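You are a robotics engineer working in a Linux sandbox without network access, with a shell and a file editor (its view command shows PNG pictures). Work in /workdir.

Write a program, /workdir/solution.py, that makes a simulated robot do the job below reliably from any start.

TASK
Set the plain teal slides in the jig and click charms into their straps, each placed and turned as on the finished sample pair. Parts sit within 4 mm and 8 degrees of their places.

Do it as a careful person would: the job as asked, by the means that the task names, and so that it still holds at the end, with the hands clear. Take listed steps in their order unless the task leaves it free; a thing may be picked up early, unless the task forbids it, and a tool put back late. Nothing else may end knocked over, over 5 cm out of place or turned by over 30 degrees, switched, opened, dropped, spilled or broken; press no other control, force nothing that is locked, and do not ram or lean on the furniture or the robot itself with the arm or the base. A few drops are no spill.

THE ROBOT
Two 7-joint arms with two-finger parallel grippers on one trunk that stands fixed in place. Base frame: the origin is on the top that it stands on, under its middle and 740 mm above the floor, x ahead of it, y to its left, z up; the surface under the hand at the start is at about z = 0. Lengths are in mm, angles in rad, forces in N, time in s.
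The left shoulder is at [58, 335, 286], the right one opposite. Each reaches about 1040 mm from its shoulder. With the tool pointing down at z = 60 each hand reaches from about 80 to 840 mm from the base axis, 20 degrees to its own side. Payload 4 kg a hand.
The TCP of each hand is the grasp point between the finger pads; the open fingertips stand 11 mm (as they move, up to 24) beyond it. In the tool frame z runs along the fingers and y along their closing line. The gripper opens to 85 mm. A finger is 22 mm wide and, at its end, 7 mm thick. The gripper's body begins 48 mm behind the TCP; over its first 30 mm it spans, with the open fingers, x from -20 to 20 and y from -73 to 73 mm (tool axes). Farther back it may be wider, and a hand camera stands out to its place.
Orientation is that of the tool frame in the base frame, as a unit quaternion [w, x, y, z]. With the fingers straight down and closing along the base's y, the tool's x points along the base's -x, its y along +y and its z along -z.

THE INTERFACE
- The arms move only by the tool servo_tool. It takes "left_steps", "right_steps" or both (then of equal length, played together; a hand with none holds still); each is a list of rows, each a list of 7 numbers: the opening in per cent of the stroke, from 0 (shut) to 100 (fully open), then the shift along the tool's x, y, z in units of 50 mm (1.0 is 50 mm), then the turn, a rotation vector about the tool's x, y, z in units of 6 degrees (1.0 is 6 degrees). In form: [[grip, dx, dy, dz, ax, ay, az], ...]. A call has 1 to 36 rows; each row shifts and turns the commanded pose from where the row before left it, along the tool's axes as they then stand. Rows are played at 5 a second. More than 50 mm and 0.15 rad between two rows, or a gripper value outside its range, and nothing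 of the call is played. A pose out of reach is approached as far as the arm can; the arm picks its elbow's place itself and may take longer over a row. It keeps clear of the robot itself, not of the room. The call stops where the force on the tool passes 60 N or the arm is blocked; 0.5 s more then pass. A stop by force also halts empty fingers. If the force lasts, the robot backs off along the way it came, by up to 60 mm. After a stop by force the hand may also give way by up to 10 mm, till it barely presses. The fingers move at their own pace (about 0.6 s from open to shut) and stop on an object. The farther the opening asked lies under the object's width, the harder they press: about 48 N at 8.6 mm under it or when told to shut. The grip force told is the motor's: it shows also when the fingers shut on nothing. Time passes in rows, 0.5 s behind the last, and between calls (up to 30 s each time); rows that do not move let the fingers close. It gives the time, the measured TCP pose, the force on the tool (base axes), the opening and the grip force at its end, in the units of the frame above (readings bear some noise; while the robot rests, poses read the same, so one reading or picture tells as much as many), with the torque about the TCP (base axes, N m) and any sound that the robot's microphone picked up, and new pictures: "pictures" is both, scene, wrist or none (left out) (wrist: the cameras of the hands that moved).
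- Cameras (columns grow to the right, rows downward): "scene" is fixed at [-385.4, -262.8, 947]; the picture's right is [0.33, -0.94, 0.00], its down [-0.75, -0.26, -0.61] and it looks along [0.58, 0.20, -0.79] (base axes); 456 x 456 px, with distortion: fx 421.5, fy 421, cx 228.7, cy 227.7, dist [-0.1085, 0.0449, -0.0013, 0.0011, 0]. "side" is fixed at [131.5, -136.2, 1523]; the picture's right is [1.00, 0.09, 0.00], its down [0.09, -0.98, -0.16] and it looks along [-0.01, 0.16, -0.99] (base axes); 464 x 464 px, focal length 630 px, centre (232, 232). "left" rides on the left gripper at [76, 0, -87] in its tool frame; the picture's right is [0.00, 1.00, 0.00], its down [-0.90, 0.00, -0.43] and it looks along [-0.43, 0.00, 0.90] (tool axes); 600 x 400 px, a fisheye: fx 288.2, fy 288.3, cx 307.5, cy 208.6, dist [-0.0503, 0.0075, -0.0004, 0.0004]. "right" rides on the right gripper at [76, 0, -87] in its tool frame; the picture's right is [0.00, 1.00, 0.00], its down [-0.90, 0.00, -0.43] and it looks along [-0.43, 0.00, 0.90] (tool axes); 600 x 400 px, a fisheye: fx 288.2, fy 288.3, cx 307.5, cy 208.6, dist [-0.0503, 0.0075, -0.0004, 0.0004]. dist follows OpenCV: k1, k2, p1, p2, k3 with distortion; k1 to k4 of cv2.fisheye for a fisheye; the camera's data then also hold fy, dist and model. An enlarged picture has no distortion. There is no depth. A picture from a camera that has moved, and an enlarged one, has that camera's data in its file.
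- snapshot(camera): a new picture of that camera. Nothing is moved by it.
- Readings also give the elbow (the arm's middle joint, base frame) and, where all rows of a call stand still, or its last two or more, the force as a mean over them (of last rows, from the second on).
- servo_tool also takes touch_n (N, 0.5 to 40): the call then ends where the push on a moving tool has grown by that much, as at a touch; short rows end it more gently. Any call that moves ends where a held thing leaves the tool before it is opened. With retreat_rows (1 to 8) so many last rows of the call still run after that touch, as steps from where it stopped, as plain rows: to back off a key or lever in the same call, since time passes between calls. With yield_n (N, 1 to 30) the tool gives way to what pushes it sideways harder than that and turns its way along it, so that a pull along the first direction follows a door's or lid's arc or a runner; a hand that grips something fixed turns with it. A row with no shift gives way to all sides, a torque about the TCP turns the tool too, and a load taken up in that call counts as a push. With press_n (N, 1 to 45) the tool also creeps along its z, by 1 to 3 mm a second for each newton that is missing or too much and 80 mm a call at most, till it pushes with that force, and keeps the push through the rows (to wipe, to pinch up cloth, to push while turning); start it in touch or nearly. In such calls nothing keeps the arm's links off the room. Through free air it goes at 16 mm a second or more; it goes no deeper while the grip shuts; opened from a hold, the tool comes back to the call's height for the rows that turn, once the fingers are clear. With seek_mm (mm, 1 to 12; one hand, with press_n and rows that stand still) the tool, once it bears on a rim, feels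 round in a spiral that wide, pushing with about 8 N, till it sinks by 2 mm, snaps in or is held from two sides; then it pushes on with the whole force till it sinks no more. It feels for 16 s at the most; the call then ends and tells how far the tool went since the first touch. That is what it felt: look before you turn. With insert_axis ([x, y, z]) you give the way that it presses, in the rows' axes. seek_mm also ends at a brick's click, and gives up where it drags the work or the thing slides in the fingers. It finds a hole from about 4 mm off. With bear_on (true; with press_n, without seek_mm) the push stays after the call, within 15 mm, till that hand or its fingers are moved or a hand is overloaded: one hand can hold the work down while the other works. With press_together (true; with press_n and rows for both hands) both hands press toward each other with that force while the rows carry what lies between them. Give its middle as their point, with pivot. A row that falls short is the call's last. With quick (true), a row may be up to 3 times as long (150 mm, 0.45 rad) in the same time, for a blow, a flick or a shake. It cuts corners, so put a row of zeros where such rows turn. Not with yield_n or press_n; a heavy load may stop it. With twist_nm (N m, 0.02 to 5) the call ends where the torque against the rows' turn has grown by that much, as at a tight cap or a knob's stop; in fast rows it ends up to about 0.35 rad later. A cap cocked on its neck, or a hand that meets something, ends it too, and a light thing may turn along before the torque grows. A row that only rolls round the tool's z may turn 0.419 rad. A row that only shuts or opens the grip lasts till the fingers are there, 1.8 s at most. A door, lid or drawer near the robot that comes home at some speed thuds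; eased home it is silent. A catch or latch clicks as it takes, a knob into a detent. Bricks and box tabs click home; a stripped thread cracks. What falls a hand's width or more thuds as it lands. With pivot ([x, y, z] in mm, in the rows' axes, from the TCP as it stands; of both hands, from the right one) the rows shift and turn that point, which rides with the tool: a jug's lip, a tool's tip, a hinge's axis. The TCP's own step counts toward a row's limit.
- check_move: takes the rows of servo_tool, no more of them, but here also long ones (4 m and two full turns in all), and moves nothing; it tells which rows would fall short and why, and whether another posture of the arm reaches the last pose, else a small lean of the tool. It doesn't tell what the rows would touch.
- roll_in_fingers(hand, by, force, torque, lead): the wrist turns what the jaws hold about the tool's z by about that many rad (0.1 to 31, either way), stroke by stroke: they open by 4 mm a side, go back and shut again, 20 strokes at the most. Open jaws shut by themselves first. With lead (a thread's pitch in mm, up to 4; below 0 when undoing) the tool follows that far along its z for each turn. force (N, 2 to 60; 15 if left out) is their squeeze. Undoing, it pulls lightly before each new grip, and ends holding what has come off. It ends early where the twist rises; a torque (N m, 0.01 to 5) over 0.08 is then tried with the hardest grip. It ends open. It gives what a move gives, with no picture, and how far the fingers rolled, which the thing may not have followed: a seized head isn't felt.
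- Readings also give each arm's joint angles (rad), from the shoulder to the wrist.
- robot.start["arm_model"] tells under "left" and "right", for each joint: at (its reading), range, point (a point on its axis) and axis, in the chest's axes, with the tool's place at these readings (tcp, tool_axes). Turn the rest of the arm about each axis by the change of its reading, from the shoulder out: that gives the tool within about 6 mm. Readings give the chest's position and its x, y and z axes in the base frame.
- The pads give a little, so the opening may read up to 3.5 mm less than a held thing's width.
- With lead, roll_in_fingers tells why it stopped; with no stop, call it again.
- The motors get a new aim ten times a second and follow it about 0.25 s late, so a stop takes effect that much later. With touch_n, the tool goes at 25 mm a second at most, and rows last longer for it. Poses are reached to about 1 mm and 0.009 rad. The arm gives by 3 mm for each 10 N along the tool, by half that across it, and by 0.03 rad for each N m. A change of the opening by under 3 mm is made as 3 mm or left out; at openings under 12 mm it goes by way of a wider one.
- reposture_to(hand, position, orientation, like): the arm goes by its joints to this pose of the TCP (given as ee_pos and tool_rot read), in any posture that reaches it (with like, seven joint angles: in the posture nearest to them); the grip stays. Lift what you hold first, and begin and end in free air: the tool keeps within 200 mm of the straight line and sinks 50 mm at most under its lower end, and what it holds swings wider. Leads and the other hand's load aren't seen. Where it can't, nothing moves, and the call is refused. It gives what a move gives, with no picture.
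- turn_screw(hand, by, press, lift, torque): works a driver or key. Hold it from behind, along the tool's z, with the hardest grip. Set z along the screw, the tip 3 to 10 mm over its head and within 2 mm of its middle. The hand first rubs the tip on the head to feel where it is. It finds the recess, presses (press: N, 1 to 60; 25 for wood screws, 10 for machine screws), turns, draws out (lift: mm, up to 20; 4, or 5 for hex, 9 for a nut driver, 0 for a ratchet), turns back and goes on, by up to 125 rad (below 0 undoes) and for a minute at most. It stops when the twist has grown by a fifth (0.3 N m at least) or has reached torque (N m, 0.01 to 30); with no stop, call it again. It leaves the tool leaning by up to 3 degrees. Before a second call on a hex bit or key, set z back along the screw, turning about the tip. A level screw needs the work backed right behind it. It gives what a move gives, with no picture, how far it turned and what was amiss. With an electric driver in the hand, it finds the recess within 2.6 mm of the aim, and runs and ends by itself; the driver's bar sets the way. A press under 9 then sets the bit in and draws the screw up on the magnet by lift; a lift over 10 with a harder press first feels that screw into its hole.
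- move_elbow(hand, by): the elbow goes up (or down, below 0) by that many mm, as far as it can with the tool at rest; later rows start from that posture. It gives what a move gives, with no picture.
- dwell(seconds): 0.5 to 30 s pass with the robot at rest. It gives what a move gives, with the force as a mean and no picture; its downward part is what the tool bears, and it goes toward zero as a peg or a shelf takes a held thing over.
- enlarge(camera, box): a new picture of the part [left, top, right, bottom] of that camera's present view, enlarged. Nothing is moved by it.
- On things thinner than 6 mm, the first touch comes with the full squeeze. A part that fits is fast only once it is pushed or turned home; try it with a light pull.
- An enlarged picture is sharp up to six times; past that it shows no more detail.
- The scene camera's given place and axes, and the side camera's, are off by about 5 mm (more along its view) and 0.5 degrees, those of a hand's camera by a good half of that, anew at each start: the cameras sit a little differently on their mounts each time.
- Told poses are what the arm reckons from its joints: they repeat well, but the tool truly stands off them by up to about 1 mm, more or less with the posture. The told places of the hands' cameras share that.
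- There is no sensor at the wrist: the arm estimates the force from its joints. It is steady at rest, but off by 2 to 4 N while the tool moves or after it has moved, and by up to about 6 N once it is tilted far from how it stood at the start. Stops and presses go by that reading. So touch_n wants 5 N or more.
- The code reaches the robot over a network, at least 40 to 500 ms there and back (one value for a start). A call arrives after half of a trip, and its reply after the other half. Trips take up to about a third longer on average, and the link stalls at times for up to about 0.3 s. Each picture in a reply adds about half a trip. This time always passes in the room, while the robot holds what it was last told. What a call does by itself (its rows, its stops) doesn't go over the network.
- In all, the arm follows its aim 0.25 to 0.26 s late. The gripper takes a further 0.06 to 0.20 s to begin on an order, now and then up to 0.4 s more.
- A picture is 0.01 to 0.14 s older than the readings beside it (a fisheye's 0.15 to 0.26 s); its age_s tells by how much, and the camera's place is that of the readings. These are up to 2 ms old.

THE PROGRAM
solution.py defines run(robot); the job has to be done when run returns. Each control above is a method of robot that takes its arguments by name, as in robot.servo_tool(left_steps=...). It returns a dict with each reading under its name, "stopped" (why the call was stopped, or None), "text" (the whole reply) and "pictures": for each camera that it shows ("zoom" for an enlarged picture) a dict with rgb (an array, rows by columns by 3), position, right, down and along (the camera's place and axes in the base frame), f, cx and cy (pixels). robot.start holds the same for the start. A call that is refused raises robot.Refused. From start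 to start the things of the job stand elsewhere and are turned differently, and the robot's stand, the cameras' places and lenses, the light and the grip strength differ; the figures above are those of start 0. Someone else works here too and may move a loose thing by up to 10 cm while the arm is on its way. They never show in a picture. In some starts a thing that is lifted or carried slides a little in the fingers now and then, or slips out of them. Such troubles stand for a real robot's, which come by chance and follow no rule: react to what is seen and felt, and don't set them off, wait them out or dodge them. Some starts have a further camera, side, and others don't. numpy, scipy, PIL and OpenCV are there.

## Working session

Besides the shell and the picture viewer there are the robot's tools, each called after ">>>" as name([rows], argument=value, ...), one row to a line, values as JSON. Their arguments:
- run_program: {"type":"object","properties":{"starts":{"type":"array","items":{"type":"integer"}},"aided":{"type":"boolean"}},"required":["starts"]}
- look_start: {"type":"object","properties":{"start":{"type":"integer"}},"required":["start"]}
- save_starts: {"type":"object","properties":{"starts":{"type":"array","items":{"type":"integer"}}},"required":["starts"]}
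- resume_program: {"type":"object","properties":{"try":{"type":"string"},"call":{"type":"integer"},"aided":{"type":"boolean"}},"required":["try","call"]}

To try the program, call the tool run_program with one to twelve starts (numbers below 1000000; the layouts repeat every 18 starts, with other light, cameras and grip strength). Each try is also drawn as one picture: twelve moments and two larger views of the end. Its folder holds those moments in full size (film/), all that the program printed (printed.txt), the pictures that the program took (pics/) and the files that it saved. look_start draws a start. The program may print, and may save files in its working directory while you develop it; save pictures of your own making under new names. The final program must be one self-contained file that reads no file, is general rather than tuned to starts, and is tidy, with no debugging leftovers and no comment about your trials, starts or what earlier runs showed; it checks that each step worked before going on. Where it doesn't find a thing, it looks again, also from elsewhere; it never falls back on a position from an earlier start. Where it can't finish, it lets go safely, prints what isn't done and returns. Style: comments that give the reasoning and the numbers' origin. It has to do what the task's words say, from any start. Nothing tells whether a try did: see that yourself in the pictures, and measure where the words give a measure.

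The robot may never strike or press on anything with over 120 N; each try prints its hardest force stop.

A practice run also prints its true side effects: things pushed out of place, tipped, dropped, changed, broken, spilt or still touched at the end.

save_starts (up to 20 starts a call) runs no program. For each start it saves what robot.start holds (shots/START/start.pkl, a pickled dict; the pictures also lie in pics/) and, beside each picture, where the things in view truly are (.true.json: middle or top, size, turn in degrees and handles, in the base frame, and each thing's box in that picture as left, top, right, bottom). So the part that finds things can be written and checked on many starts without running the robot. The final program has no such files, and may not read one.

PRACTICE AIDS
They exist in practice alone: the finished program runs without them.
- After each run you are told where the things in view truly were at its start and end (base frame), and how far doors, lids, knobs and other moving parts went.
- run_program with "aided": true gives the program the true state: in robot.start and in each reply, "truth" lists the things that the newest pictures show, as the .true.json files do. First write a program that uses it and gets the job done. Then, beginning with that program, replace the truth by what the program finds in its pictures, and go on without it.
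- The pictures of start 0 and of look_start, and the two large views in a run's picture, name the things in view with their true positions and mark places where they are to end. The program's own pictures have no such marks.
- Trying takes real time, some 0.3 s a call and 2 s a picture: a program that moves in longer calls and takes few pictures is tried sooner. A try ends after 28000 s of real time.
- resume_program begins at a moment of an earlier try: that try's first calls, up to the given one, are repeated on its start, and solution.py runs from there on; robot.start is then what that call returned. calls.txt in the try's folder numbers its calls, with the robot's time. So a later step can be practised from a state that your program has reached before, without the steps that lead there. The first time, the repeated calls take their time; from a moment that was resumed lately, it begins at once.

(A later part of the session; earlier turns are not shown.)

View /workdir/runs/037_start102/film.png

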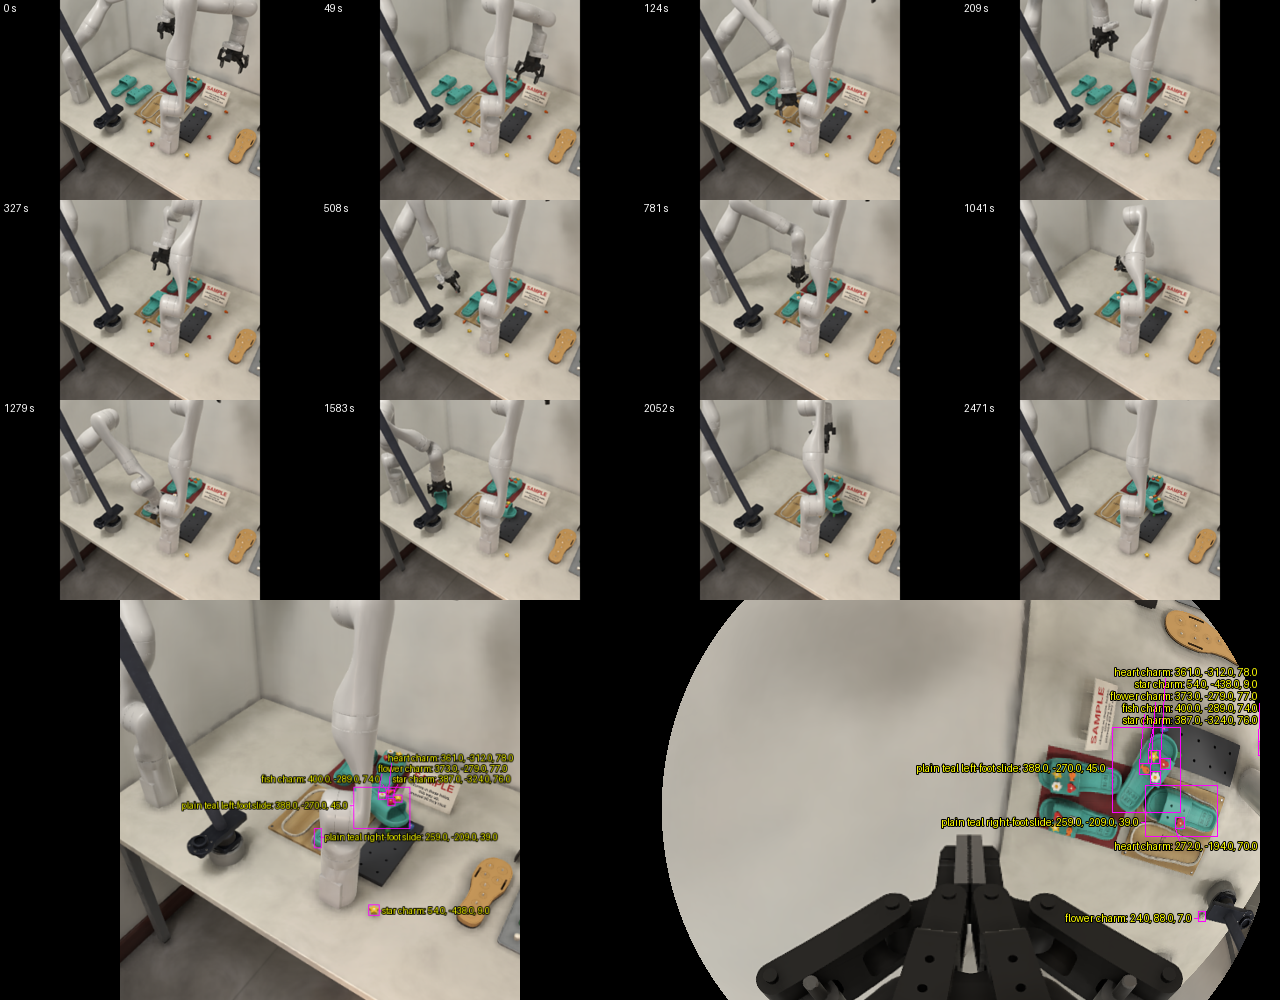

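```bash
cd /workdir && cat dev/p7_plan.py dev/p5_things.py
```

```text
# ---------------------------------------------------------------------------------------------
# Planning how to hold a charm
# ---------------------------------------------------------------------------------------------

LIFT = 30.0         # things are lifted straight up by this much, which frees a peg and clears a rim
FLIPS = np.array([np.eye(4), flat_pose(0, 0, 0, np.pi)])    # the camera on either side

# A way to move a thing: the tool's pose in the thing's frame, the thing's width there and how much
# less the fingers may shut to, and the thing's poses on the way.
Hold = namedtuple("Hold", "score hand pose width give places")


@lru_cache(maxsize=None)
def finger_skin(width):
    """Balls of no size on the space that the fingers sweep when they close on that width."""
    boxes = gripper_boxes(width)[:4] + np.array([[[0, 0, 0], [0, SPARE / 2, 0]],
                                                 [[0, -SPARE / 2, 0], [0, 0, 0]]] * 2)
    return at_height(np.vstack([box_skin(*box, 4.5) for box in boxes]), 0)


class Grip:
    """One way of taking a charm, with all the places that the pads may have on it.

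    R is the tool's attitude in the charm's frame.  contacts are the lines that the pads touch,
    each that long.  margin tells for each pose how far it may be off: 2 mm of every line must be
    well inside the pad, whose tip is rounded over its last millimetre.
    """

    PLACES = grid(np.arange(-10.0, 11), np.arange(0.0, 13))     # across the pad, and from its tip

    def __init__(self, R, width, contacts, length, flaw=0.0, give=3.5):
        centre = contacts.mean((0, 1))
        across, depth = self.PLACES.T[:, :, None, None]
        x, _, z = np.moveaxis((contacts - centre) @ R, -1, 0)
        inside = np.minimum(PAD_HALF - np.abs(x + across), depth - z - 1)
        self.margin = np.clip(inside / 2.5, 0, 1).mean(-1).min(-1) * length - 2
        offsets = np.column_stack([self.PLACES[:, 0], 0 * self.margin, fingertip(width) - self.PLACES[:, 1]])
        self.poses = pose_of(R, centre - offsets @ R.T)
        self.R, self.width, self.flaw, self.give = R, width, flaw, give


def rolled(closing, rolls):
    """Tool attitudes that close along a line in the head's plane; roll 0 faces the charm."""
    return turn(closing, rad(rolls)) @ np.column_stack([np.cross(closing, -EZ), closing, -EZ])


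def head_grips(shape, most_roll):
    for angle, half in shape.grips.items():
        closing, across = turn(EZ, rad(angle)).T[:2]
        u, v = shape.rim @ closing[:2], shape.rim @ across[:2]
        touched = min((v[u > u.max() - 0.1], v[u < u.min() + 0.1]), key=np.ptp)
        centre = closing * (u.max() + u.min()) / 2 + across * (touched.max() + touched.min()) / 2
        contacts = np.array([np.linspace(0, HEAD * EZ, 12) + centre + s * half * across for s in (-1, 1)])
        for R in rolled(closing, np.arange(-most_roll, most_roll + 1, 15)):
            yield Grip(R, np.ptp(u), contacts, HEAD, flaw=0.5 * (half == 0))


def peg_grips(pose):
    """Grips that leave the head free for the other hand; one closing line is level."""
    level = unit(np.cross(rot(pose)[2], EZ) + 1e-3 * EX)
    contacts = np.linspace(0, (2 - PEG) * EZ, 12)[None]
    for closing in turn(EZ, rad(np.arange(0, 180, 15))) @ level:
        for R in rolled(closing, [90, 105, 120, 135, 150, -90, -105, -120, -135, -150]):
            grip = Grip(R, 2 * PEG_RADIUS, contacts, PEG - 1.5)
            pads = grid(*gripper_boxes(grip.width)[0].T)
            grip.margin = np.minimum(grip.margin, -carry(grip.poses, pads)[..., 2].max(1))
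            yield grip


def pinches(charm):
    """Grips from above on whatever sticks out, good enough to carry a charm out of a corner.

    The farther the two touched points are out of line, the more it will turn as the pads shut.
    """
    for R in rot(charm.pose).T @ turn(EZ, rad(np.arange(0, 180, 10))) @ DOWN:
        across, closing, down = R.T
        u = (charm.skin - MIDDLE) @ closing
        skew = np.cross(charm.skin[u > u.max() - 0.4].mean(0) - charm.skin[u < u.min() + 0.4].mean(0), closing)
        contacts = MIDDLE + closing * (u.max() + u.min()) / 2 + circle(4, n=12) @ np.array([across, down])
        for lean in turn(closing, rad([0, 20, -20, 40, -40])):
            yield Grip(lean @ R, np.ptp(u), contacts[None], 5, flaw=norm(skew) / 8, give=np.ptp(u) - 4)


class Planner:
    """Finds holds that leave room for the fingers and that an arm can reach."""

    LEAST = 0.5     # mm of margin: the tool comes to rest about this far off its aim
    AMPLE = 2.0     # more margin than this gains nothing

    def __init__(self, room, hands):
        self.room, self.hands = room, hands
        self.rng, self.whim = np.random.default_rng(0), 0.0    # after a failure, choices vary

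    def margins(self, grip, place, margin, without):
        """The margins that are left when the charm is at that place."""
        left = np.full(len(margin), -1.0)
        kept = np.flatnonzero(margin > self.LEAST)
        if (rot(place) @ grip.R)[2, 2] < -0.6:      # leaning farther, the hand meets the table
            skin = finger_skin(round(grip.width))
            for balls in (skin[skin[:, 2] == skin[:, 2].max()][::5], skin):     # few points first
                if len(kept):
                    free = self.room.clearance(carry_balls(place @ grip.poses[kept], balls), without, self.AMPLE)
                    kept, free = kept[free > self.LEAST], free[free > self.LEAST]
            if len(kept):
                left[kept] = np.minimum(margin[kept], free)
        return left

    def holds(self, charm, grips, *stops):
        """Holds that suit one of the places at each stop, the best first."""
        without, found = (charm, *self.hands), []
        for grip in grips:
            ways = [(grip.margin, ())]
            for stop in stops:
                ways = [(self.margins(grip, place, margin, without), (*places, place))
                        for margin, places in ways for place in stop]
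                ways = [way for way in ways if way[0].max() > self.LEAST]
            for (margin, places), flip in product(ways, FLIPS):
                i = np.argmax(np.minimum(margin, self.AMPLE) + 0.1 * grip.margin
                              - 0.02 * np.abs(grip.PLACES[:, 0]))
                score = min(margin[i], self.AMPLE) - grip.flaw
                found.append(Hold(score, None, grip.poses[i] @ flip, grip.width, grip.give, places))
        return self.feasible(found, charm)

    def feasible(self, found, thing):
        """Those holds that have room and are in reach, each with its hand; the best first."""
        roomy, ways_in, holds = [], [], []
        for hold in found:
            tools = np.array(hold.places) @ hold.pose
            way_in = np.concatenate([tools, tools @ shift(0, 0, -thing.STANDOFF)])
            skin = carry_balls(way_in, gripper_skin(round(hold.width + SPARE)))
            if self.room.clearance(skin, (thing, *thing.riders, *self.hands), 1.0).min() > 0:
                lean = np.arccos(np.clip(-tools[:, 2, 2], -1, 1)).sum()
                roomy.append(hold._replace(score=hold.score - 0.7 * lean))
                ways_in.append(np.concatenate([way_in, moved(tools, LIFT * EZ)]))
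        for hand in self.hands if roomy else ():
            q, slack = hand.postures(np.concatenate(ways_in), self.hands)
            q, slack = q.reshape(len(roomy), -1, 7), slack.reshape(len(roomy), -1).min(1)
            cost = (2.5 * np.maximum(0.4 - slack, 0) + 0.02 * np.abs(q[:, 0] - hand.q).sum(1)
                    + 0.03 * np.ptp(q, axis=1).sum(1) + self.whim * self.rng.random(len(roomy)))
            holds += [hold._replace(score=hold.score - c, hand=hand)
                      for hold, c, free in zip(roomy, cost, slack) if free > 0.08]
        return sorted(holds, key=lambda hold: -hold.score)

    def slide_holds(self, slide, places, lean=None):
        """A bare slide is taken by the strap's two edges, near its middle and clear of the rims.

        That would squeeze the charms and shut in what lies under the strap.  Then it is taken across
        the sole, as near the strap as there is room; a lean about the closing line may be asked for.
        """
        if slide.riders or lean:
            leans = from_rotvec(rad(grid((0, -8, 8), np.arange(-40, 11, 10), [0])))
            points, width = [(x, slide.side, Slide.LIP + 1) for x in (-45, -33, -60, -75)], 70
        else:
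            leans = from_rotvec(rad(grid(np.arange(-35, 36, 7), (0, -8, 8), [0]))) @ turn(EZ, np.pi / 2)
            points, width = [(np.mean(STRAP_ENDS), 0, STRAP_TOP - 2)], STROKE - SPARE
        for point in points:
            grips = (pose_of(leans @ DOWN, point)[:, None] @ FLIPS).reshape(-1, 4, 4)
            scores = -2 * np.abs(np.arcsin(-grips[:, 0, 2]) - lean) if lean else np.zeros(len(grips))
            found = [Hold(score, None, grip, width, width - 40, places) for score, grip in zip(scores, grips)]
            if holds := self.feasible(found, slide):
                return holds
        return []

    def free_spots(self, hand, poses, radius):
        """Other spots on the table that are free within a radius, those in easy reach of both arms first.

        poses are those that the hand's load is to take, about the spot and at any turn.  With each
        spot come the tool's poses.
        """
        spots = grid(np.arange(140, 600, 30), np.arange(-660, 661, 30), [0.0])
        room = np.minimum(self.room.distance(spots, (*hand.cargo, *self.hands), 200.0),
                          -box_distance(spots[:, :2], *self.room.found)) - radius
        way = norm((spots - pos(hand.load.pose))[:, :2])
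        off_reach = [np.abs(norm((spots - other.arm.shoulder)[:, :2]) - 450) for other in self.hands]
        strain = (3, 0.5) @ np.sort(off_reach, 0)      # one arm at least has to have it easy
        cost = np.where((room > 20) & (way > 100), (way + strain) / 400 - np.minimum(room, 75) / 20, np.inf)
        for spot in spots[np.argsort(cost)[:np.isfinite(cost).sum()]]:
            tools = flat_pose(*spot, np.arange(8) * np.pi / 4)[:, None] @ poses @ inv(hand.grasp)
            q, slack = hand.postures(np.concatenate(tools))
            tools, q = (x[np.all(slack.reshape(8, -1) > 0.1, 1)] for x in (tools, q.reshape(8, -1, 7)))
            for i in np.argsort(np.abs(q - hand.q).sum((1, 2))):
                if hand.clearance(tools[i]).min() > 12:
                    yield spot, tools[i]
                    break

    def meeting(self, charm, give, take):
        """A pose of the charm at which two hands can hold it at once, or None.

        The hands lean evenly from both sides.  A hold on the thin peg is the least sure one, so
        they meet near the charm and low over the table, where a drop does no harm.
        """
        skins = [gripper_skin(round(hold.width + SPARE)) for hold in (give, take)]
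        way_in = inv(give.pose) @ take.pose @ shift(0, 0, 1) @ pose_of(p=np.outer((0, 0.5, 1), -charm.STANDOFF * EZ))
        points = carry(way_in, skins[1][:, :3]).reshape(-1, 3)
        if np.min(gripper_distance(points, give.width + SPARE) - 3 * np.tile(skins[1][:, 3], 3)) < 0.5:
            return None
        down = unit(give.pose[:3, 2] + take.pose[:3, 2])
        upright = turn(np.cross(down, -EZ) + 1e-6 * EX, np.arccos(-down[2]))
        spots = grid(np.arange(200, 560, 80), np.arange(-480, 481, 80), (60, 110))
        below = self.room.clearance(at_height(spots * (1, 1, 0) + 70 * EZ, 0)[:, None], (charm, *self.hands), 50.0)
        spots = spots[below > 45]
        poses = pose_of((turn(EZ, np.arange(12) * np.pi / 6) @ upright)[:, None], spots).reshape(-1, 4, 4)
        cost = pos(poses)[:, 2] / 100 + norm(pos(poses) - pos(charm.pose)) / 250
        cost, links = cost + self.whim * self.rng.random(len(poses)), []
        for hold in (give, take):
            q, slack = hold.hand.arm.posture(poses @ hold.pose)
            cost += np.where(slack > 0.15, 2 * np.maximum(0.6 - slack, 0), np.inf)
            cost += 4 * np.maximum(q[:, 0] - 1.1, 0)    # swung farther across, an arm gets hemmed in
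            links.append(hold.hand.arm.links(q))
        a, b = links[0][:, :, None], links[1][:, None]
        cost[(norm(a[..., :3] - b[..., :3]) - a[..., 3] - b[..., 3]).min((1, 2)) < 60] = np.inf
        for i in np.argsort(cost)[:min(40, np.isfinite(cost).sum())]:
            if all(self.room.clearance(carry_balls(poses[i] @ hold.pose, skin), (charm, *self.hands)) > 15
                   and self.room.clearance(arm[i], (charm, *hold.hand.stand, *self.hands)) > 15
                   for hold, skin, arm in zip((give, take), skins, links)):
                return poses[i]
        return None

    def handover(self, charm, goals):
        """One hand's hold on the peg, the other's on the head, and where they meet; or None."""
        gives = self.holds(charm, peg_grips(charm.pose), [charm.pose])
        takes = self.holds(charm, head_grips(charm.shape, 0), goals) if gives else []
        pairs = [(give, take) for give in gives for take in takes if give.hand is not take.hand]
        for give, take in sorted(pairs, key=lambda pair: -pair[0].score - pair[1].score)[:60]:
            meeting = self.meeting(charm, give, take)
            if meeting is not None:
                return give, take, meeting
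        return None


# ---------------------------------------------------------------------------------------------
# The things of the job: their bulk, and the edges that they show
# ---------------------------------------------------------------------------------------------

MAT = 3.0       # thickness of the mat under the sample pair


def rectangle(x, y):
    return np.array([(x, y), (-x, y), (-x, -y), (x, -y)])


def rings(centres, radius):
    return edges_of([at_height(circle(radius), 0) + centre for centre in centres], 0.8)


class Charm(Solid):
    STANDOFF = 32.0     # from this far back the camera sees it between the fingertips
    SQUEEZES = (0,)     # the openings that are asked for, until the fingers press firmly

    def __init__(self, shape, pose):
        super().__init__(pose, (-13, -13, -PEG), (13, 13, HEAD + EMBLEM))
        self.shape, self.skin = shape, shape.skin
        self.distance, self.edges = shape.distance, shape.edges
        self.name, self.snapped = f"{shape.name} charm", False


class Slide(Solid):
    FEET = {1: "LEFT", -1: "RIGHT"}     # by side: the sign of y in the jig's frame
    FOOTBED, LIP = 21.0, 28.0
    STANDOFF = 60.0     # the fingertips stop above the strap, wherever that may have been moved
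    SQUEEZES = (66, 46)     # 2 mm under its waist; where the foam gives, 46 mm makes 7 to 12 N
    RINGS = rings(HOLES - EZ, HOLE_RADIUS)      # the holes' borders show a little under the top
    STRAP = edges_of([at_height([(x, -28), (x, 28)], STRAP_TOP - 1) for x in STRAP_ENDS], 2, closed=False)

    def __init__(self, pose, side=1, finished=False):
        super().__init__(pose, (-108, -44, 0), (108, 44, STRAP_TOP))
        self.side, self.finished, self.name = side, finished, f"{self.FEET[side].lower()} slide"
        self.squash = 1.0       # a grip on the strap shortens it by this factor
        self.sole, heading = along(FOOT.border(SOLE) * (1, side), 3)
        self.outward = unit(heading[:, ::-1] * (side, -side))
        self.skin = np.vstack([at_height(self.sole[::4], z) for z in (0, self.LIP)])

    @property
    def leaning(self):
        """One picture may suggest a tilt of up to 4 degrees where there is none."""
        return self.pose[2, 2] < np.cos(rad(5))

    def distance(self, points):
        inward = FOOT.distance(points[:, :2] * (1, self.side)) - SOLE
        top = np.where(inward < -12, self.FOOTBED, self.LIP)
        strap = box_distance(points, (STRAP_ENDS[0], -44, 0), (STRAP_ENDS[1], 44, STRAP_TOP))
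        return np.minimum(np.maximum(inward, points[:, 2] - top), strap)

    def bears(self, charm):
        """Whether a charm lies on it, and not beside it."""
        x, y, _ = carry(inv(self.pose) @ charm.pose, MIDDLE[None])[0]
        return FOOT.distance(np.array([x, y * self.side])) < SOLE

    def edges(self, view, pose):
        """The sole's outline is its rounded lip, or its foot where the wall faces the camera."""
        eye = carry(inv(pose), view.eye[None])[0]
        facing = np.sum(self.outward * (eye[:2] - self.sole), 1) > 0
        sole = np.column_stack([self.sole, np.where(facing, 5, 23),
                                at_height(self.outward[:, ::-1] * (-1, 1), 0)])
        x_at_strap = sole[:, 0] + (eye[0] - sole[:, 0]) * (STRAP_TOP - sole[:, 2]) / (eye[2] - sole[:, 2])
        spans = np.sort([sole[:, 0], x_at_strap], 0)
        shown = (spans[1] < STRAP_ENDS[0] - 5) | (spans[0] > STRAP_ENDS[1] + 5)
        holes = self.RINGS
        for socket in self.riders:
            holes = np.vstack([holes[norm(holes[:, :3] - pos(socket.places[0])) > 6], socket.face])
        e = np.vstack([holes, self.STRAP, sole[shown]])
        e[:, 0] += (1 - self.squash) * (np.mean(STRAP_ENDS) - e[:, 0])
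        return e

    def read_foot(self, view):
        """The side, from the word printed across the heel; None if there is none."""
        heel = self.pose @ shift(-82.5, 0, self.FOOTBED)
        return next((side for side, word in self.FEET.items() if likeness(view, heel, word, (8, 32)) > 0.55), None)


class Jig(Solid):
    """A 9 mm board with a 5 mm rim round each pocket; x towards the toes."""

    TOP, RIM_TOP, RIM_WIDTH, POCKET = 9.0, 14.0, 7.0, 53.0

    def __init__(self, pose):
        super().__init__(pose, (-122, -120, 0), (122, 120, self.RIM_TOP))

    def rims(self, level):
        return [at_height((FOOT.border(level) + (0, self.POCKET)) * (1, side), self.RIM_TOP - 1)
                for side in Slide.FEET]

    def edges(self, *_):
        """The edges are bevelled, so they show a little inside the bulk."""
        return edges_of([at_height(rectangle(121.3, 119.3), self.TOP), *self.rims(-0.7), *self.rims(-7.3)], 4)

    def pocket(self, side):
        """A slide's place; the rim leaves a little more room at the toes than at the heel."""
        return self.pose @ shift(-0.8, side * self.POCKET, self.TOP)

    def distance(self, points):
        xy = np.column_stack([points[:, 0], np.abs(points[:, 1]) - self.POCKET])
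        rim = np.abs(FOOT.distance(xy) + self.RIM_WIDTH / 2) - self.RIM_WIDTH / 2
        return np.minimum(box_distance(points, self.low, (*self.high[:2], self.TOP)),
                          np.maximum(rim, points[:, 2] - self.RIM_TOP))


class Rack(Solid):
    """A block with ten holes, in which a charm stands upright."""

    TOP = 14.0
    HOLES = at_height(grid(np.arange(-100, 101, 50), (-25, 25)), TOP)
    RINGS = rings(HOLES, 3.6)

    def __init__(self, pose):
        super().__init__(pose, (-128, -55, 0), (128, 55, self.TOP))
        self.taken = np.zeros(len(self.HOLES), bool)    # holes that had a charm at first sight

    def edges(self, *_):
        return np.vstack([edges_of([at_height(rectangle(*self.high[:2]), self.TOP)], 4), self.RINGS])


class Sign(Solid):
    """A card that leans back on two struts.  Its frame: origin under its word, x to the back."""

    WORD = pose_of(turn(EY, rad(-60)), (0, 0, 68))

    def __init__(self, pose):
        super().__init__(pose, (-42, -86, 0), (52, 86, 95))

    def distance(self, points):
        slopes = (points - (-42, 0, 0)) @ (-0.87, 0, 0.5), (points - (52, 0, 0)) @ (0.95, 0, 0.32)
        return np.maximum(super().distance(points), np.maximum(*slopes))

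    def read(self, view):
        return likeness(view, self.pose @ self.WORD, "SAMPLE", (23, 130))
```

```bash
cd /workdir && cat dev/p4_motion.py
```

```text
# ---------------------------------------------------------------------------------------------
# The room and the arms.  The robot keeps clear of itself but not of the room, and it falls short
# without a word at a joint's limit, so every move is first tried on a model.
# ---------------------------------------------------------------------------------------------

class Trouble(Exception):
    """A step did not work."""


class NoWay(Trouble):
    """An arm can't get to a pose; nothing has gone wrong so far."""


class Solid:
    """Something to keep clear of: a box in its own frame, unless distance is overridden."""

    riders = ()     # other solids that are fixed to it

    def __init__(self, pose, low, high):
        self.pose, self.low, self.high = pose, np.array(low, float), np.array(high, float)

    def distance(self, points):
        return box_distance(points, self.low, self.high)

    def distance_to(self, points, far=60.0):
        """Distance of points in the base frame; more than far is not reckoned."""
        middle = carry(self.pose, (self.low + self.high)[None] / 2)
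        near = np.all(np.abs(points - middle) < np.abs(rot(self.pose)) @ (self.high - self.low) / 2 + far, 1)
        d = np.full(len(points), float(far))
        if near.any():
            d[near] = self.distance((points[near] - pos(self.pose)) @ rot(self.pose))
        return np.minimum(d, far)


class Rod(Solid):
    """An upright or leaning cylinder between two points."""

    def __init__(self, start, end, radius):
        axis = np.subtract(end, start, dtype=float)
        lean = turn(np.cross(EZ, axis) + 1e-6 * EX, np.arccos(unit(axis)[2]))
        super().__init__(pose_of(lean, start), (-radius, -radius, 0), (radius, radius, norm(axis)))

    def distance(self, points):
        radial = np.column_stack([norm(points[:, :2]), np.zeros(len(points)), points[:, 2]])
        return box_distance(radial, self.low, self.high)


class Room:
    """All that stands on the table, whose top is at z = 0.

    What has not been looked at may be in the way.  So the hands keep above other work, except among
    the things that were found and where the table was seen to be bare; far from the jig they keep
    higher still; and the arms keep inside a fence round those things, short of any wall.
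    """

    OTHER_WORK = 100.0      # a little over the sign, the tallest thing of this job
    TALL_WORK = 280.0       # a little over an instruction card
    WORKPLACE = 620.0       # the parts lie up to 550 mm from the jig, and a hand needs room beside them
    BORDER = 60.0           # room taken to be free round what was found
    CELL = 10               # mm a cell on the map of the free table
    CELLS = np.moveaxis(np.mgrid[-400:1000:CELL, -1000:1000:CELL, :1], 0, -1)[:, :, 0]

    def __init__(self):
        self.solids = [Rod((0, 0, 0), (0, 0, 48), 56), Rod((0, 0, 0), (0, 0, 105), 42),    # post,
                       Solid(np.eye(4), (-115, -32, 70), (78, 32, 107)),                   # bracket
                       Rod((-6, 0, 100), (-144, 0, 731), 34)]                              # and mast
        self.middle = np.array([1e4, 1e4])                      # of the jig, once it is found
        self.found = np.array([[1e4, 1e4], [-1e4, -1e4]])       # low and high corner
        self.fence = np.array([[-300.0, -480], [640, 480]])     # the robot's own place
        self.free = np.zeros(self.CELLS.shape[:2], np.float32)  # how far each cell is inside the free table

    @staticmethod
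    def widen(corners, points):
        corners[:] = (np.minimum(corners[0], points[:, :2].min(0) - Room.BORDER),
                      np.maximum(corners[1], points[:, :2].max(0) + Room.BORDER))

    def set_free(self, cells):
        self.free = self.CELL * cv2.distanceTransform(np.uint8(cells | (self.free > 0)), cv2.DIST_L2, 0)

    def add(self, solid):
        self.solids.append(solid)
        for corners in (self.found, self.fence):
            self.widen(corners, carry(solid.pose, grid(*zip(solid.low, solid.high))))
        self.set_free(box_distance(self.CELLS[..., :2], *self.found) < 0)
        return solid

    def distance(self, points, without=(), far=50.0):
        """Distance of points from the nearest solid."""
        flat = np.asfortranarray(points.reshape(-1, 3))
        d = [solid.distance_to(flat, far) for solid in self.solids if solid not in without]
        return reduce(np.minimum, d).reshape(points.shape[:-1])

    def clearance(self, balls, without=(), enough=16.0):
        """The least room round each set of balls; a ball is [x, y, z, radius]."""
        x, y, z, radius = np.moveaxis(balls, -1, 0)
        (x0, y0), (x1, y1) = self.fence
        cell = np.moveaxis((balls[..., :2] - self.CELLS[0, 0, :2]) / self.CELL + 0.5, -1, 0).astype(int)
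        free = self.free.take(np.ravel_multi_index(cell, self.free.shape, mode="clip"))
        other_work = np.where(free > 0, np.maximum(free, z - self.OTHER_WORK), z - self.OTHER_WORK)
        solids = self.distance(balls[..., :3], without, enough + radius.max())
        return (reduce(np.minimum, (z, x - x0, x1 - x, y - y0, y1 - y, other_work, solids)) - radius).min(-1)

    def headroom(self, points):
        """How far each set of points keeps inside the workplace, or else above all other work."""
        xy, z = points[..., :2], points[..., 2]
        return reduce(np.maximum, (self.WORKPLACE - norm(xy - self.middle), -box_distance(xy, *self.found),
                                   z - self.TALL_WORK)).min(-1)


def carry_balls(T, balls):
    points = carry(T, balls[:, :3])
    return np.concatenate([points, np.broadcast_to(balls[:, 3:], points.shape[:-1] + (1,))], -1)


def gripper_distance(points, gap):
    """Distance of points in a tool's frame from its hand."""
    return np.min([Rod((0, 0, -230), (0, 0, -102), 40).distance_to(points, 200)]
                  + [box_distance(points, *box) for box in gripper_boxes(gap)], 0)


def euler_zyz(M):
    return (np.arctan2(M[:, 1, 2], M[:, 0, 2]), np.arccos(np.clip(M[:, 2, 2], -1, 1)),
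            np.arctan2(M[:, 2, 1], -M[:, 2, 0]))


class Arm:
    """Kinematics of a ball-hinge-ball arm that points straight up when all joints read zero."""

    def __init__(self, model, chest):
        self.at = np.array(model["at"])
        self.low, self.high = np.transpose(model["range"])
        # Tighter limits keep the ball joints from winding up; a stretched elbow is weak and inexact.
        self.low[1:5], self.high[[2, 4]] = (0, -1.8, 0.3, -2.2), (1.8, 2.2)
        self.axis = unit(np.array(model["axis"]) @ rot(chest).T)
        self.point = carry(chest, np.array(model["point"]))
        axes = Rotation.from_matrix(np.transpose(model["tool_axes"])).as_matrix()
        self.tool = chest @ pose_of(axes, model["tcp"])
        tool, axis, point = (x[0] for x in self.forward(np.zeros((1, 7))))
        self.upright, self.sign = rot(tool), np.sign(axis[range(7), [2, 1, 2, 1, 2, 1, 2]])
        self.shoulder = np.r_[point[0, :2], point[1, 2]]
        self.upper, self.fore, self.wrist = np.diff([*point[1::2, 2], tool[2, 3]])

    def forward(self, q):
        """For rows of joint angles: the tool's pose, the joints' axes and points on these."""
        R = turn(self.axis, q - self.at)
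        T = pose_of(R, self.point - np.einsum("njab,jb->nja", R, self.point))
        for i in range(1, 7):
            T[:, i] = T[:, i - 1] @ T[:, i]
        axes, points = (np.einsum("njab,jb->nja", rot(T), v) for v in (self.axis, self.point))
        return T[:, 6] @ self.tool, axes, points + pos(T)

    def settle(self, q, goals, steps):
        """Goes to the goals by the least joint motion, as the robot does between two rows.

        Also returns whether they were reached.
        """
        for _ in range(steps):
            tool, axes, points = self.forward(q)
            error = np.hstack([(pos(goals) - pos(tool)) / 300, rotvec(rot(goals) @ np.swapaxes(rot(tool), 1, 2))])
            J = np.concatenate([np.cross(axes, pos(tool)[:, None] - points) / 300, axes], 2)
            damped = np.swapaxes(J, 1, 2) @ J + 1e-4 * np.eye(6)
            q = q + (J @ np.linalg.solve(damped, error[..., None]))[..., 0]
        return q, np.abs(error).max(1) < 3e-3

    def slack(self, q):
        """How far (rad) the joints are from their limits."""
        return np.minimum(q - self.low, self.high - q).min(1)

    def posture(self, goals, twist=0.0):
        """Joint angles with the elbow at its highest place, and their slack.

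        The wrist can make each turn in two ways.  It takes the one in which the forearm's twist is
        nearer to the given one.
        """
        span = pos(goals) - goals[:, :3, 2] * self.wrist - self.shoulder
        d, u = norm(span), unit(span)
        out = unit(EZ - u * u[:, 2:])
        a, b = self.upper, self.fore
        rise = np.arccos(np.clip((a * a + d * d - b * b) / (2 * a * d), -1, 0.999))[:, None]
        bend = np.arccos(np.clip((d * d - a * a - b * b) / (2 * a * b), -1, 0.999))
        z, y = u * np.cos(rise) + out * np.sin(rise), np.cross(out, u)
        upper = np.stack([np.cross(y, z), y, z], 2)
        wrist = np.swapaxes(upper @ turn(EY, bend), 1, 2) @ rot(goals) @ self.upright.T
        azimuth = np.arctan2(u[:, 1], u[:, 0])
        q = np.column_stack([azimuth, np.arccos(u[:, 2]) - rise[:, 0], 0 * d, bend, *euler_zyz(wrist)]) * self.sign
        q, reached = self.settle(q, goals, 4)
        both = wrap(np.array([q, q * (1, 1, 1, 1, 1, -1, 1) + (0, 0, 0, 0, np.pi, 0, np.pi)]))
        slack = np.where(reached, [self.slack(way) for way in both], -1)
        pick = (np.abs(both[..., 4] - twist) + 9 * (slack < 0)).argmin(0), np.arange(len(q))
        return both[pick], slack[pick]

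    def follow(self, q, path):
        """The present posture and those that the arm will take, as far as it can keep to a path."""
        postures, least = [q], min(0.03, self.slack(q[None])[0] - 0.005)
        for goal in path:
            q, reached = self.settle(postures[-1][None], goal[None], 4)
            if not reached[0] or self.slack(q)[0] < least:
                break
            postures.append(q[0])
        return np.array(postures)

    def joints(self, q):
        """Where the shoulder, elbow, wrist and flange are."""
        tool, axes, _ = self.forward(q)
        elbow = self.shoulder + axes[:, 2] * self.sign[2] * self.upper
        wrist, flange = (pos(tool) - tool[:, :3, 2] * back for back in (self.wrist, 190))
        return np.stack([np.broadcast_to(self.shoulder, elbow.shape), elbow, wrist, flange], 1)

    def links(self, q):
        """Balls that cover the arm down to its flange; the links are about 100 mm thick."""
        joints = self.joints(q)
        s = np.linspace(0, 1, 8)[:, None, None, None]
        centres = np.swapaxes(joints[:, :-1] * (1 - s) + joints[:, 1:] * s, 0, 1)
        radii = np.broadcast_to(np.array([[60], [52], [48]]), centres.shape[:-1] + (1,))
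        return np.concatenate([centres, radii], -1).reshape(len(q), -1, 4)


def between(start, goal, s):
    swing = from_rotvec(s * rotvec(rot(goal) @ rot(start).T))
    return pose_of(swing @ rot(start), pos(start) + s * (pos(goal) - pos(start)))


def straight(start, goal, step):
    """Poses along a straight line, one per row; rows may take 50 mm and 0.15 rad at the most."""
    off = inv(start) @ goal
    n = max(1, int(np.ceil(max(norm(pos(off)) / step, norm(rotvec(rot(off))) / 0.1))))
    return between(start, goal, np.arange(1, n + 1)[:, None] / n)


def spaced(poses, step, twist):
    """A curved path cut into even rows."""
    swing = norm(rotvec(rot(poses[1:]) @ rot(inv(poses[:-1]))))
    run = np.r_[0, np.cumsum(np.maximum(norm(np.diff(pos(poses), axis=0)) / step, swing / twist) + 1e-6)]
    s = np.linspace(0, run[-1], int(np.ceil(run[-1])) + 1)[1:]
    places = np.column_stack([np.interp(s, run, c) for c in pos(poses).T])
    return pose_of(Slerp(run, Rotation.from_matrix(rot(poses)))(s).as_matrix(), places)


class Link:
    """The robot, its newest readings, and how many charms it has heard snap in and not pop out."""

    def __init__(self, robot):
        self.robot, self.state, self.snaps = robot, dict(robot.start), 0

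    def call(self, control, **arguments):
        try:
            reply = getattr(self.robot, control)(**arguments)
        except self.robot.Refused as refusal:
            raise Trouble(f"{control} was refused: {refusal}") from None
        self.state.update(reply)
        heard = " ".join(re.findall(r"heard:(.*)", reply["text"]))
        self.snaps += heard.count("snap") + heard.count("click") - heard.count("pop")
        return reply


class Hand(Solid):
    """One arm with its gripper and camera."""

    def __init__(self, link, room, name):
        self.link, self.room, self.name = link, room, name
        start = link.state
        chest = pose_of(Rotation.from_matrix(np.transpose(start["chest axes"])).as_matrix(),
                        start["chest position"])
        self.arm = Arm(start["arm_model"][name], chest)
        # Parked, the arm stands tall with the hand hanging down, so that the other can pass under it.
        self.berths = np.array([(0, 0.25, 0, 0.6, 0, 1.8, roll) for roll in np.arange(-2, 2.1, 0.5)])
        shoulder, elbow = self.arm.joints(self.berths)[0, :2]
        self.stand = [Rod(shoulder * (1, 1, 0), shoulder + 45 * EZ, 47), Rod(shoulder, elbow, 60)]
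        self.low, self.high = np.array([(-56, -76, -230), (98, 76, 25)])
        self.aim, self.opening = self.pose, STROKE      # as last commanded
        self.load, self.grasp = None, None      # what it holds, and that thing's pose in the tool
        self.width = 0.0                        # of that thing, between the fingers
        self.lens = link.call("snapshot", camera=name)["pictures"][name]
        self.mount = inv(self.pose) @ camera_pose(self.lens)
        self.mount_error, self.mount_fit = np.eye(4), 0.6   # a poorer fit could be chance
        room.solids += [self, *self.stand]
        room.widen(room.fence, np.vstack([carry(self.pose, gripper_skin(STROKE)[:, :3]),
                                          *(self.arm.joints(self.q[None])[0] + y * EY for y in (-30, 30))]))

    def read(self, what):
        return np.array(self.link.state[f"{self.name}_{what}"], float)

    @property
    def pose(self):
        return pose_of(Rotation.from_quat(np.roll(self.read("tool_rot"), -1)).as_matrix(),
                       self.read("ee_pos"))

    @property
    def q(self):
        return self.read("joint angles")

    @property
    def gap(self):
        return float(self.read("finger_gap"))

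    @property
    def holding(self):
        """The motor's force also shows when the fingers have shut on nothing."""
        return self.gap > 2 and self.read("gripper_force") > 3

    def distance(self, points):
        return gripper_distance(points, self.gap)

    def distance_to(self, points, far=60.0):
        balls = self.arm.links(self.q[None])[0]
        return np.minimum(super().distance_to(points, far), (cdist(points, balls[:, :3]) - balls[:, 3]).min(1))

    # ---- trying a move on the model

    @property
    def cargo(self):
        return (self.load, *self.load.riders) if self.load else ()

    def clearance(self, poses, without=()):
        """Room round the hand and its load at each of these poses."""
        balls = gripper_skin(round(self.gap))
        if self.load and self.load not in without:
            balls = np.vstack([balls, at_height(carry(self.grasp, self.load.skin), 0)])
        balls = carry_balls(poses, balls)
        return np.minimum(self.room.clearance(balls, (self, *self.cargo, *without)), self.room.headroom(balls))

    def arm_clearance(self, postures, without=()):
        return self.room.clearance(self.arm.links(postures), (self, *self.stand, *self.cargo, *without))

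    def postures(self, goals, without=()):
        """For each goal the arm's posture, and its slack; that is -1 if the arm has no room."""
        q, slack = self.arm.posture(goals)
        return q, np.where(self.arm_clearance(q, without) > 10, slack, -1)

    def rows(self, path):
        """A path as rows for servo_tool: steps from the commanded pose, in the tool's own axes."""
        poses = np.concatenate([[self.aim], path])
        steps = inv(poses[:-1]) @ poses[1:]
        return np.column_stack([np.full(len(path), 100 * self.opening / STROKE),
                                pos(steps) / 50, deg(rotvec(rot(steps))) / 6]).tolist()

    def foresee(self, path):
        """The postures on a path, as far as the arm can follow it clear of the room."""
        postures = self.arm.follow(self.q, path)
        room = self.arm_clearance(postures)
        return postures[1:np.argmax(np.r_[room < min(0, room[0] - 1), True])]

    def allowed(self, path):
        """Whether the robot itself finds nothing against a path."""
        rows = self.rows(path[::-(len(path) // 36 + 1)][::-1])
        return "fall short" not in self.link.call("check_move", **{f"{self.name}_steps": rows})["text"]

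    def routes(self, goal, posture):
        """Paths to a pose on which the hand and its load stay clear, the lowest first.

        The tool turns as it would if the joints went evenly to the given posture, so that none
        of them is asked to pass its limit.  Near either end it may follow its own axis.
        """
        start, s = self.aim, np.linspace(0, 1, 21)[:, None]
        swing = self.arm.forward(self.q + s * (posture - self.q))[0]
        swing[0], swing[-1] = start, goal
        margin = min(12, self.clearance(np.array([start, goal])).min() - 1)
        for back, floor in product((0, 70), (0, 60, 90, 130, 180, 260, 340)):
            ends = swing @ shift(0, 0, -back)
            for places in (pos(ends[0]) + s * (pos(ends[-1]) - pos(ends[0])), pos(ends)):
                if 0 < floor < places[:, 2].min():
                    continue
                lifted = pose_of(rot(swing), np.maximum(places, (-np.inf, -np.inf, floor)))
                poses = np.concatenate([[start, ends[0]], lifted, [ends[-1], goal]])
                if self.clearance(spaced(poses, 20, 0.1)).min() > margin:
                    yield spaced(poses, 40, 0.125)

    def leg(self, goal):
        """A whole path to a pose, or else the part of one that gets the joints nearest; or None."""
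        parts, (posture,) = [], self.arm.posture(goal[None], self.q[4] / 2)[0]
        for path in self.routes(goal, posture):
            postures = self.foresee(path)
            if len(postures) == len(path) and self.allowed(path):
                return path
            if n := len(postures) * 2 // 3:
                parts.append((norm(postures[n - 1] - posture), path[:n]))
        for left, part in sorted(parts, key=lambda item: item[0])[:4]:
            if left < norm(self.q - posture) - 0.15 and self.allowed(part):
                return part
        return None

    # ---- moving

    def play(self, path, rest=0, **options):
        """Takes the tool through poses, one per row, and returns why it stopped, if it did.

        Rows count from the commanded pose, which isn't told.  The tool comes to rest about half
        a millimetre beside it, differently each time, so one reading corrects it only in part.
        """
        rows, moves = self.rows([*path, *[path[-1]] * rest]), not np.allclose(path[-1], self.aim)
        for first in range(0, len(rows), 36):
            steps = {f"{self.name}_steps": rows[first:first + 36]}
            stopped = self.link.call("servo_tool", **steps, **options)["stopped"]
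            if stopped:
                break
        if stopped or "press_n" in options or (moves and self.error(path[-1]) > 3):
            self.aim = self.pose
        elif moves:
            self.aim = between(path[-1], self.pose, 0.3)
        if self.load:
            self.load.pose = self.pose @ self.grasp
            if self.gap < 2 or ("the held thing left" in str(stopped) and not self.holding):
                self.load = None
                raise Trouble(f"something slipped out of the {self.name} hand")
        return stopped

    def error(self, goal):
        """How far off a pose the tool is, in mm; a turn counts as at 50 mm from its axis."""
        off = inv(goal) @ self.pose
        return max(norm(pos(off)), 50 * norm(rotvec(rot(off))))

    def go_straight(self, goal, step=20.0):
        """A short move through free air."""
        stopped = self.play(straight(self.aim, goal, step), rest=1)
        if stopped or self.error(goal) > 5:
            raise Trouble(f"the {self.name} hand fell short ({stopped})")

    def feel_to(self, goal, force=8):
        """A slow move that ends at a touch; returns how far short of the goal that was.

        8 N is twice the error of the force reading on the move.
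        """
        self.play(straight(self.aim, goal, 3), rest=1, touch_n=force)
        return self.error(goal)

    def set_opening(self, opening):
        """Foam that gives between the fingers can end the call early; then it is repeated."""
        self.opening = float(np.clip(opening, 0, STROKE))
        if self.play(self.aim[None], rest=3):
            self.play(self.aim[None], rest=3)

    def let_go(self):
        self.load = None
        self.set_opening(max(self.width, self.gap) + SPARE)

    def raise_elbow(self):
        """Turning the tool makes the elbow drift aside; this brings it back on top."""
        top = self.arm.posture(self.pose[None])[0]
        drop = np.diff(self.arm.joints(np.vstack([self.q, top]))[:, 1, 2])[0]
        if drop > 8 and self.arm_clearance(top)[0] > 0:
            self.link.call("move_elbow", hand=self.name, by=float(drop))
            self.aim = self.pose

    def head_for(self, goal):
        """Goes to a pose, in several legs if the elbow would drift into something; False if stuck."""
        for _ in range(4):
            if (path := self.leg(goal)) is None:
                break
            stopped = self.play(path, rest=1)
            if stopped or self.error(path[-1]) > 6:
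                raise Trouble(f"the {self.name} hand did not get there ({stopped})")
            self.raise_elbow()
            if np.allclose(path[-1], goal, atol=0.01):
                return True
        return False

    def travel(self, goal):
        """Goes to a pose in free air; if need be, by way of an easy posture over the table."""
        (posture,), (slack,) = self.arm.posture(goal[None])
        if slack < 0.035 or self.arm_clearance(posture[None])[0] < 5:
            note("unreachable", pos(goal), goal[:3, 2], posture, slack, self.arm_clearance(posture[None]))
            raise NoWay(f"the {self.name} hand can't reach a pose")
        if self.head_for(goal):
            return
        halfway = (self.q + posture) / 2
        for bends, roll in product([(np.clip(halfway[0], 0.2, 0.9), 0.4, 0, 1.8, 0, 0.95),      # low, on the way
                                    (np.clip(self.q[0], 0.2, 1.3), 0.25, 0, 1.3, 0, 1.55)],     # high, on the spot
                                   np.clip([self.q[6], halfway[6], posture[6]], -2.3, 2.3)):
            easy = np.array([(*bends, roll)])
            tool = self.arm.forward(easy)[0]
            if min(self.clearance(tool), self.arm_clearance(easy)) > 10:
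                if self.head_for(tool[0]) and self.head_for(goal):
                    return
        raise NoWay(f"the {self.name} hand finds no way")

    @property
    def parked(self):
        return norm(pos(self.pose) - pos(self.arm.forward(self.berths)[0][0])) < 20

    def unwind(self, posture):
        """An arm may start with its shoulder turned over, which only a move by the joints undoes."""
        way = np.linspace(self.q, posture, 20)
        tools = self.arm.forward(way)[0]
        if min(self.clearance(tools).min(), self.arm_clearance(way).min()) > 5:
            self.link.call("reposture_to", hand=self.name, position=pos(tools[-1]).tolist(), like=posture.tolist(),
                           orientation=np.roll(Rotation.from_matrix(rot(tools[-1])).as_quat(), 1).tolist())
            self.aim = self.pose

    def park(self):
        cost = np.abs(self.berths[:, 6] - self.q[6]) + 0.9 * np.abs(self.berths[:, 6])
        for posture in self.berths[np.argsort(cost)[:4]]:
            with suppress(Trouble):
                if self.q[1] < 0:
                    self.unwind(posture)
                if not self.parked:
                    self.travel(self.arm.forward(posture[None])[0][0])

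    # ---- seeing

    def enlarge(self, point, radius):
        """An enlarged picture of a ball that is given in the tool frame."""
        local = carry(inv(self.mount), point[None])[0]
        angle = np.arctan2(norm(local[:2]), local[2])
        bent = angle * np.polyval([*self.lens["dist"][::-1], 1], angle ** 2)
        centre = unit(local[:2]) * bent * self.lens["f"] + (self.lens["cx"], self.lens["cy"])
        half = max(8, self.lens["f"] * np.arctan(radius / norm(local)))
        size = np.array(self.lens["rgb"].shape[1::-1])
        box = np.r_[np.clip(centre - half, 0, size - 16), np.clip(centre + half, 16, size)]
        return self.link.call("enlarge", camera=self.name,
                              box=[int(x) for x in box])["pictures"]["zoom"]

    def look(self, point, radius):
        picture = self.enlarge(carry(inv(self.pose), point[None])[0], radius)
        return View(picture, camera_pose(picture) @ self.mount_error)

    def viewpoints(self, point, radius, distance, others=()):
        """Tool poses that show a ball from that distance, the handiest first.

        They look from at least 27 degrees beside the other views, and keep the hand above whatever
        has not been found yet.  The fingers begin 14 degrees
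        under the picture's middle, and the picture ends 36 degrees above it.
        """
        half = deg(np.arctan(radius / distance))
        offs = rad([-10] if half > 15 else [half - 31, -8, 16 - half])
        rays = turn(EX, -offs) @ EZ @ rot(self.mount).T
        leans = [np.eye(3)] + [turn((*axis, 0), rad(lean)) for lean in (20, 40) for axis in circle(1, n=8)]
        yaws = turn(EZ, yaw_of(self.pose @ pose_of(DOWN)) + np.arange(12) * np.pi / 6)
        R = np.repeat((np.array(leans)[:, None] @ yaws @ DOWN).reshape(-1, 3, 3), len(rays), 0)
        sight = (R @ np.resize(rays, (len(R), 3))[..., None])[..., 0]
        poses = pose_of(R, point - sight * distance - R @ pos(self.mount))
        q, slack = self.postures(poses)
        cost = np.where(slack > 0.2, 0.5 * np.abs(q - self.q).sum(1) + 3 * np.arccos(-sight[:, 2]), np.inf)
        cost[carry(poses, gripper_boxes(STROKE)[:, 1])[..., 2].min(1) < Room.OTHER_WORK] = np.inf
        for view in others:
            cost[sight @ unit(point - view.eye) > np.cos(rad(27))] = np.inf
        for i in np.argsort(cost)[:np.isfinite(cost).sum()]:
            line = point - sight[i] * np.arange(radius + 20, distance, 12.0)[:, None]
            skin = carry_balls(poses[i], gripper_skin(STROKE))
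            if (self.room.distance(line, (self,)).min() > 12 and self.clearance(poses[i]) > 13
                    and skin[:, 2].min() > Room.OTHER_WORK):
                yield poses[i]

    def inspect(self, point, radius, distance, others=()):
        """Goes where a ball can be seen, and takes an enlarged picture of it."""
        if self.opening < STROKE and not self.load:
            self.set_opening(STROKE)
        for farther in (1, 1.35):
            for pose in islice(self.viewpoints(point, radius, distance * farther, others), 3):
                with suppress(Trouble):
                    self.travel(pose)
                    return self.look(point, radius)
        raise Trouble(f"the {self.name} hand finds no place to look from")

    def calibrate(self):
        """Finds where the camera really sits; True if that is beyond doubt.

        The pads' distance is known best when they are at their stop.
        """
        if self.gap < STROKE - 1:
            self.set_opening(STROKE)
        picture = self.enlarge(np.array([5, 0, -6.0]), 56)
        error, share = mount_error(View(picture, inv(self.pose) @ camera_pose(picture)), STROKE)
        if share > self.mount_fit:
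            self.mount_error, self.mount_fit = error, share
        return share > 0.85
```

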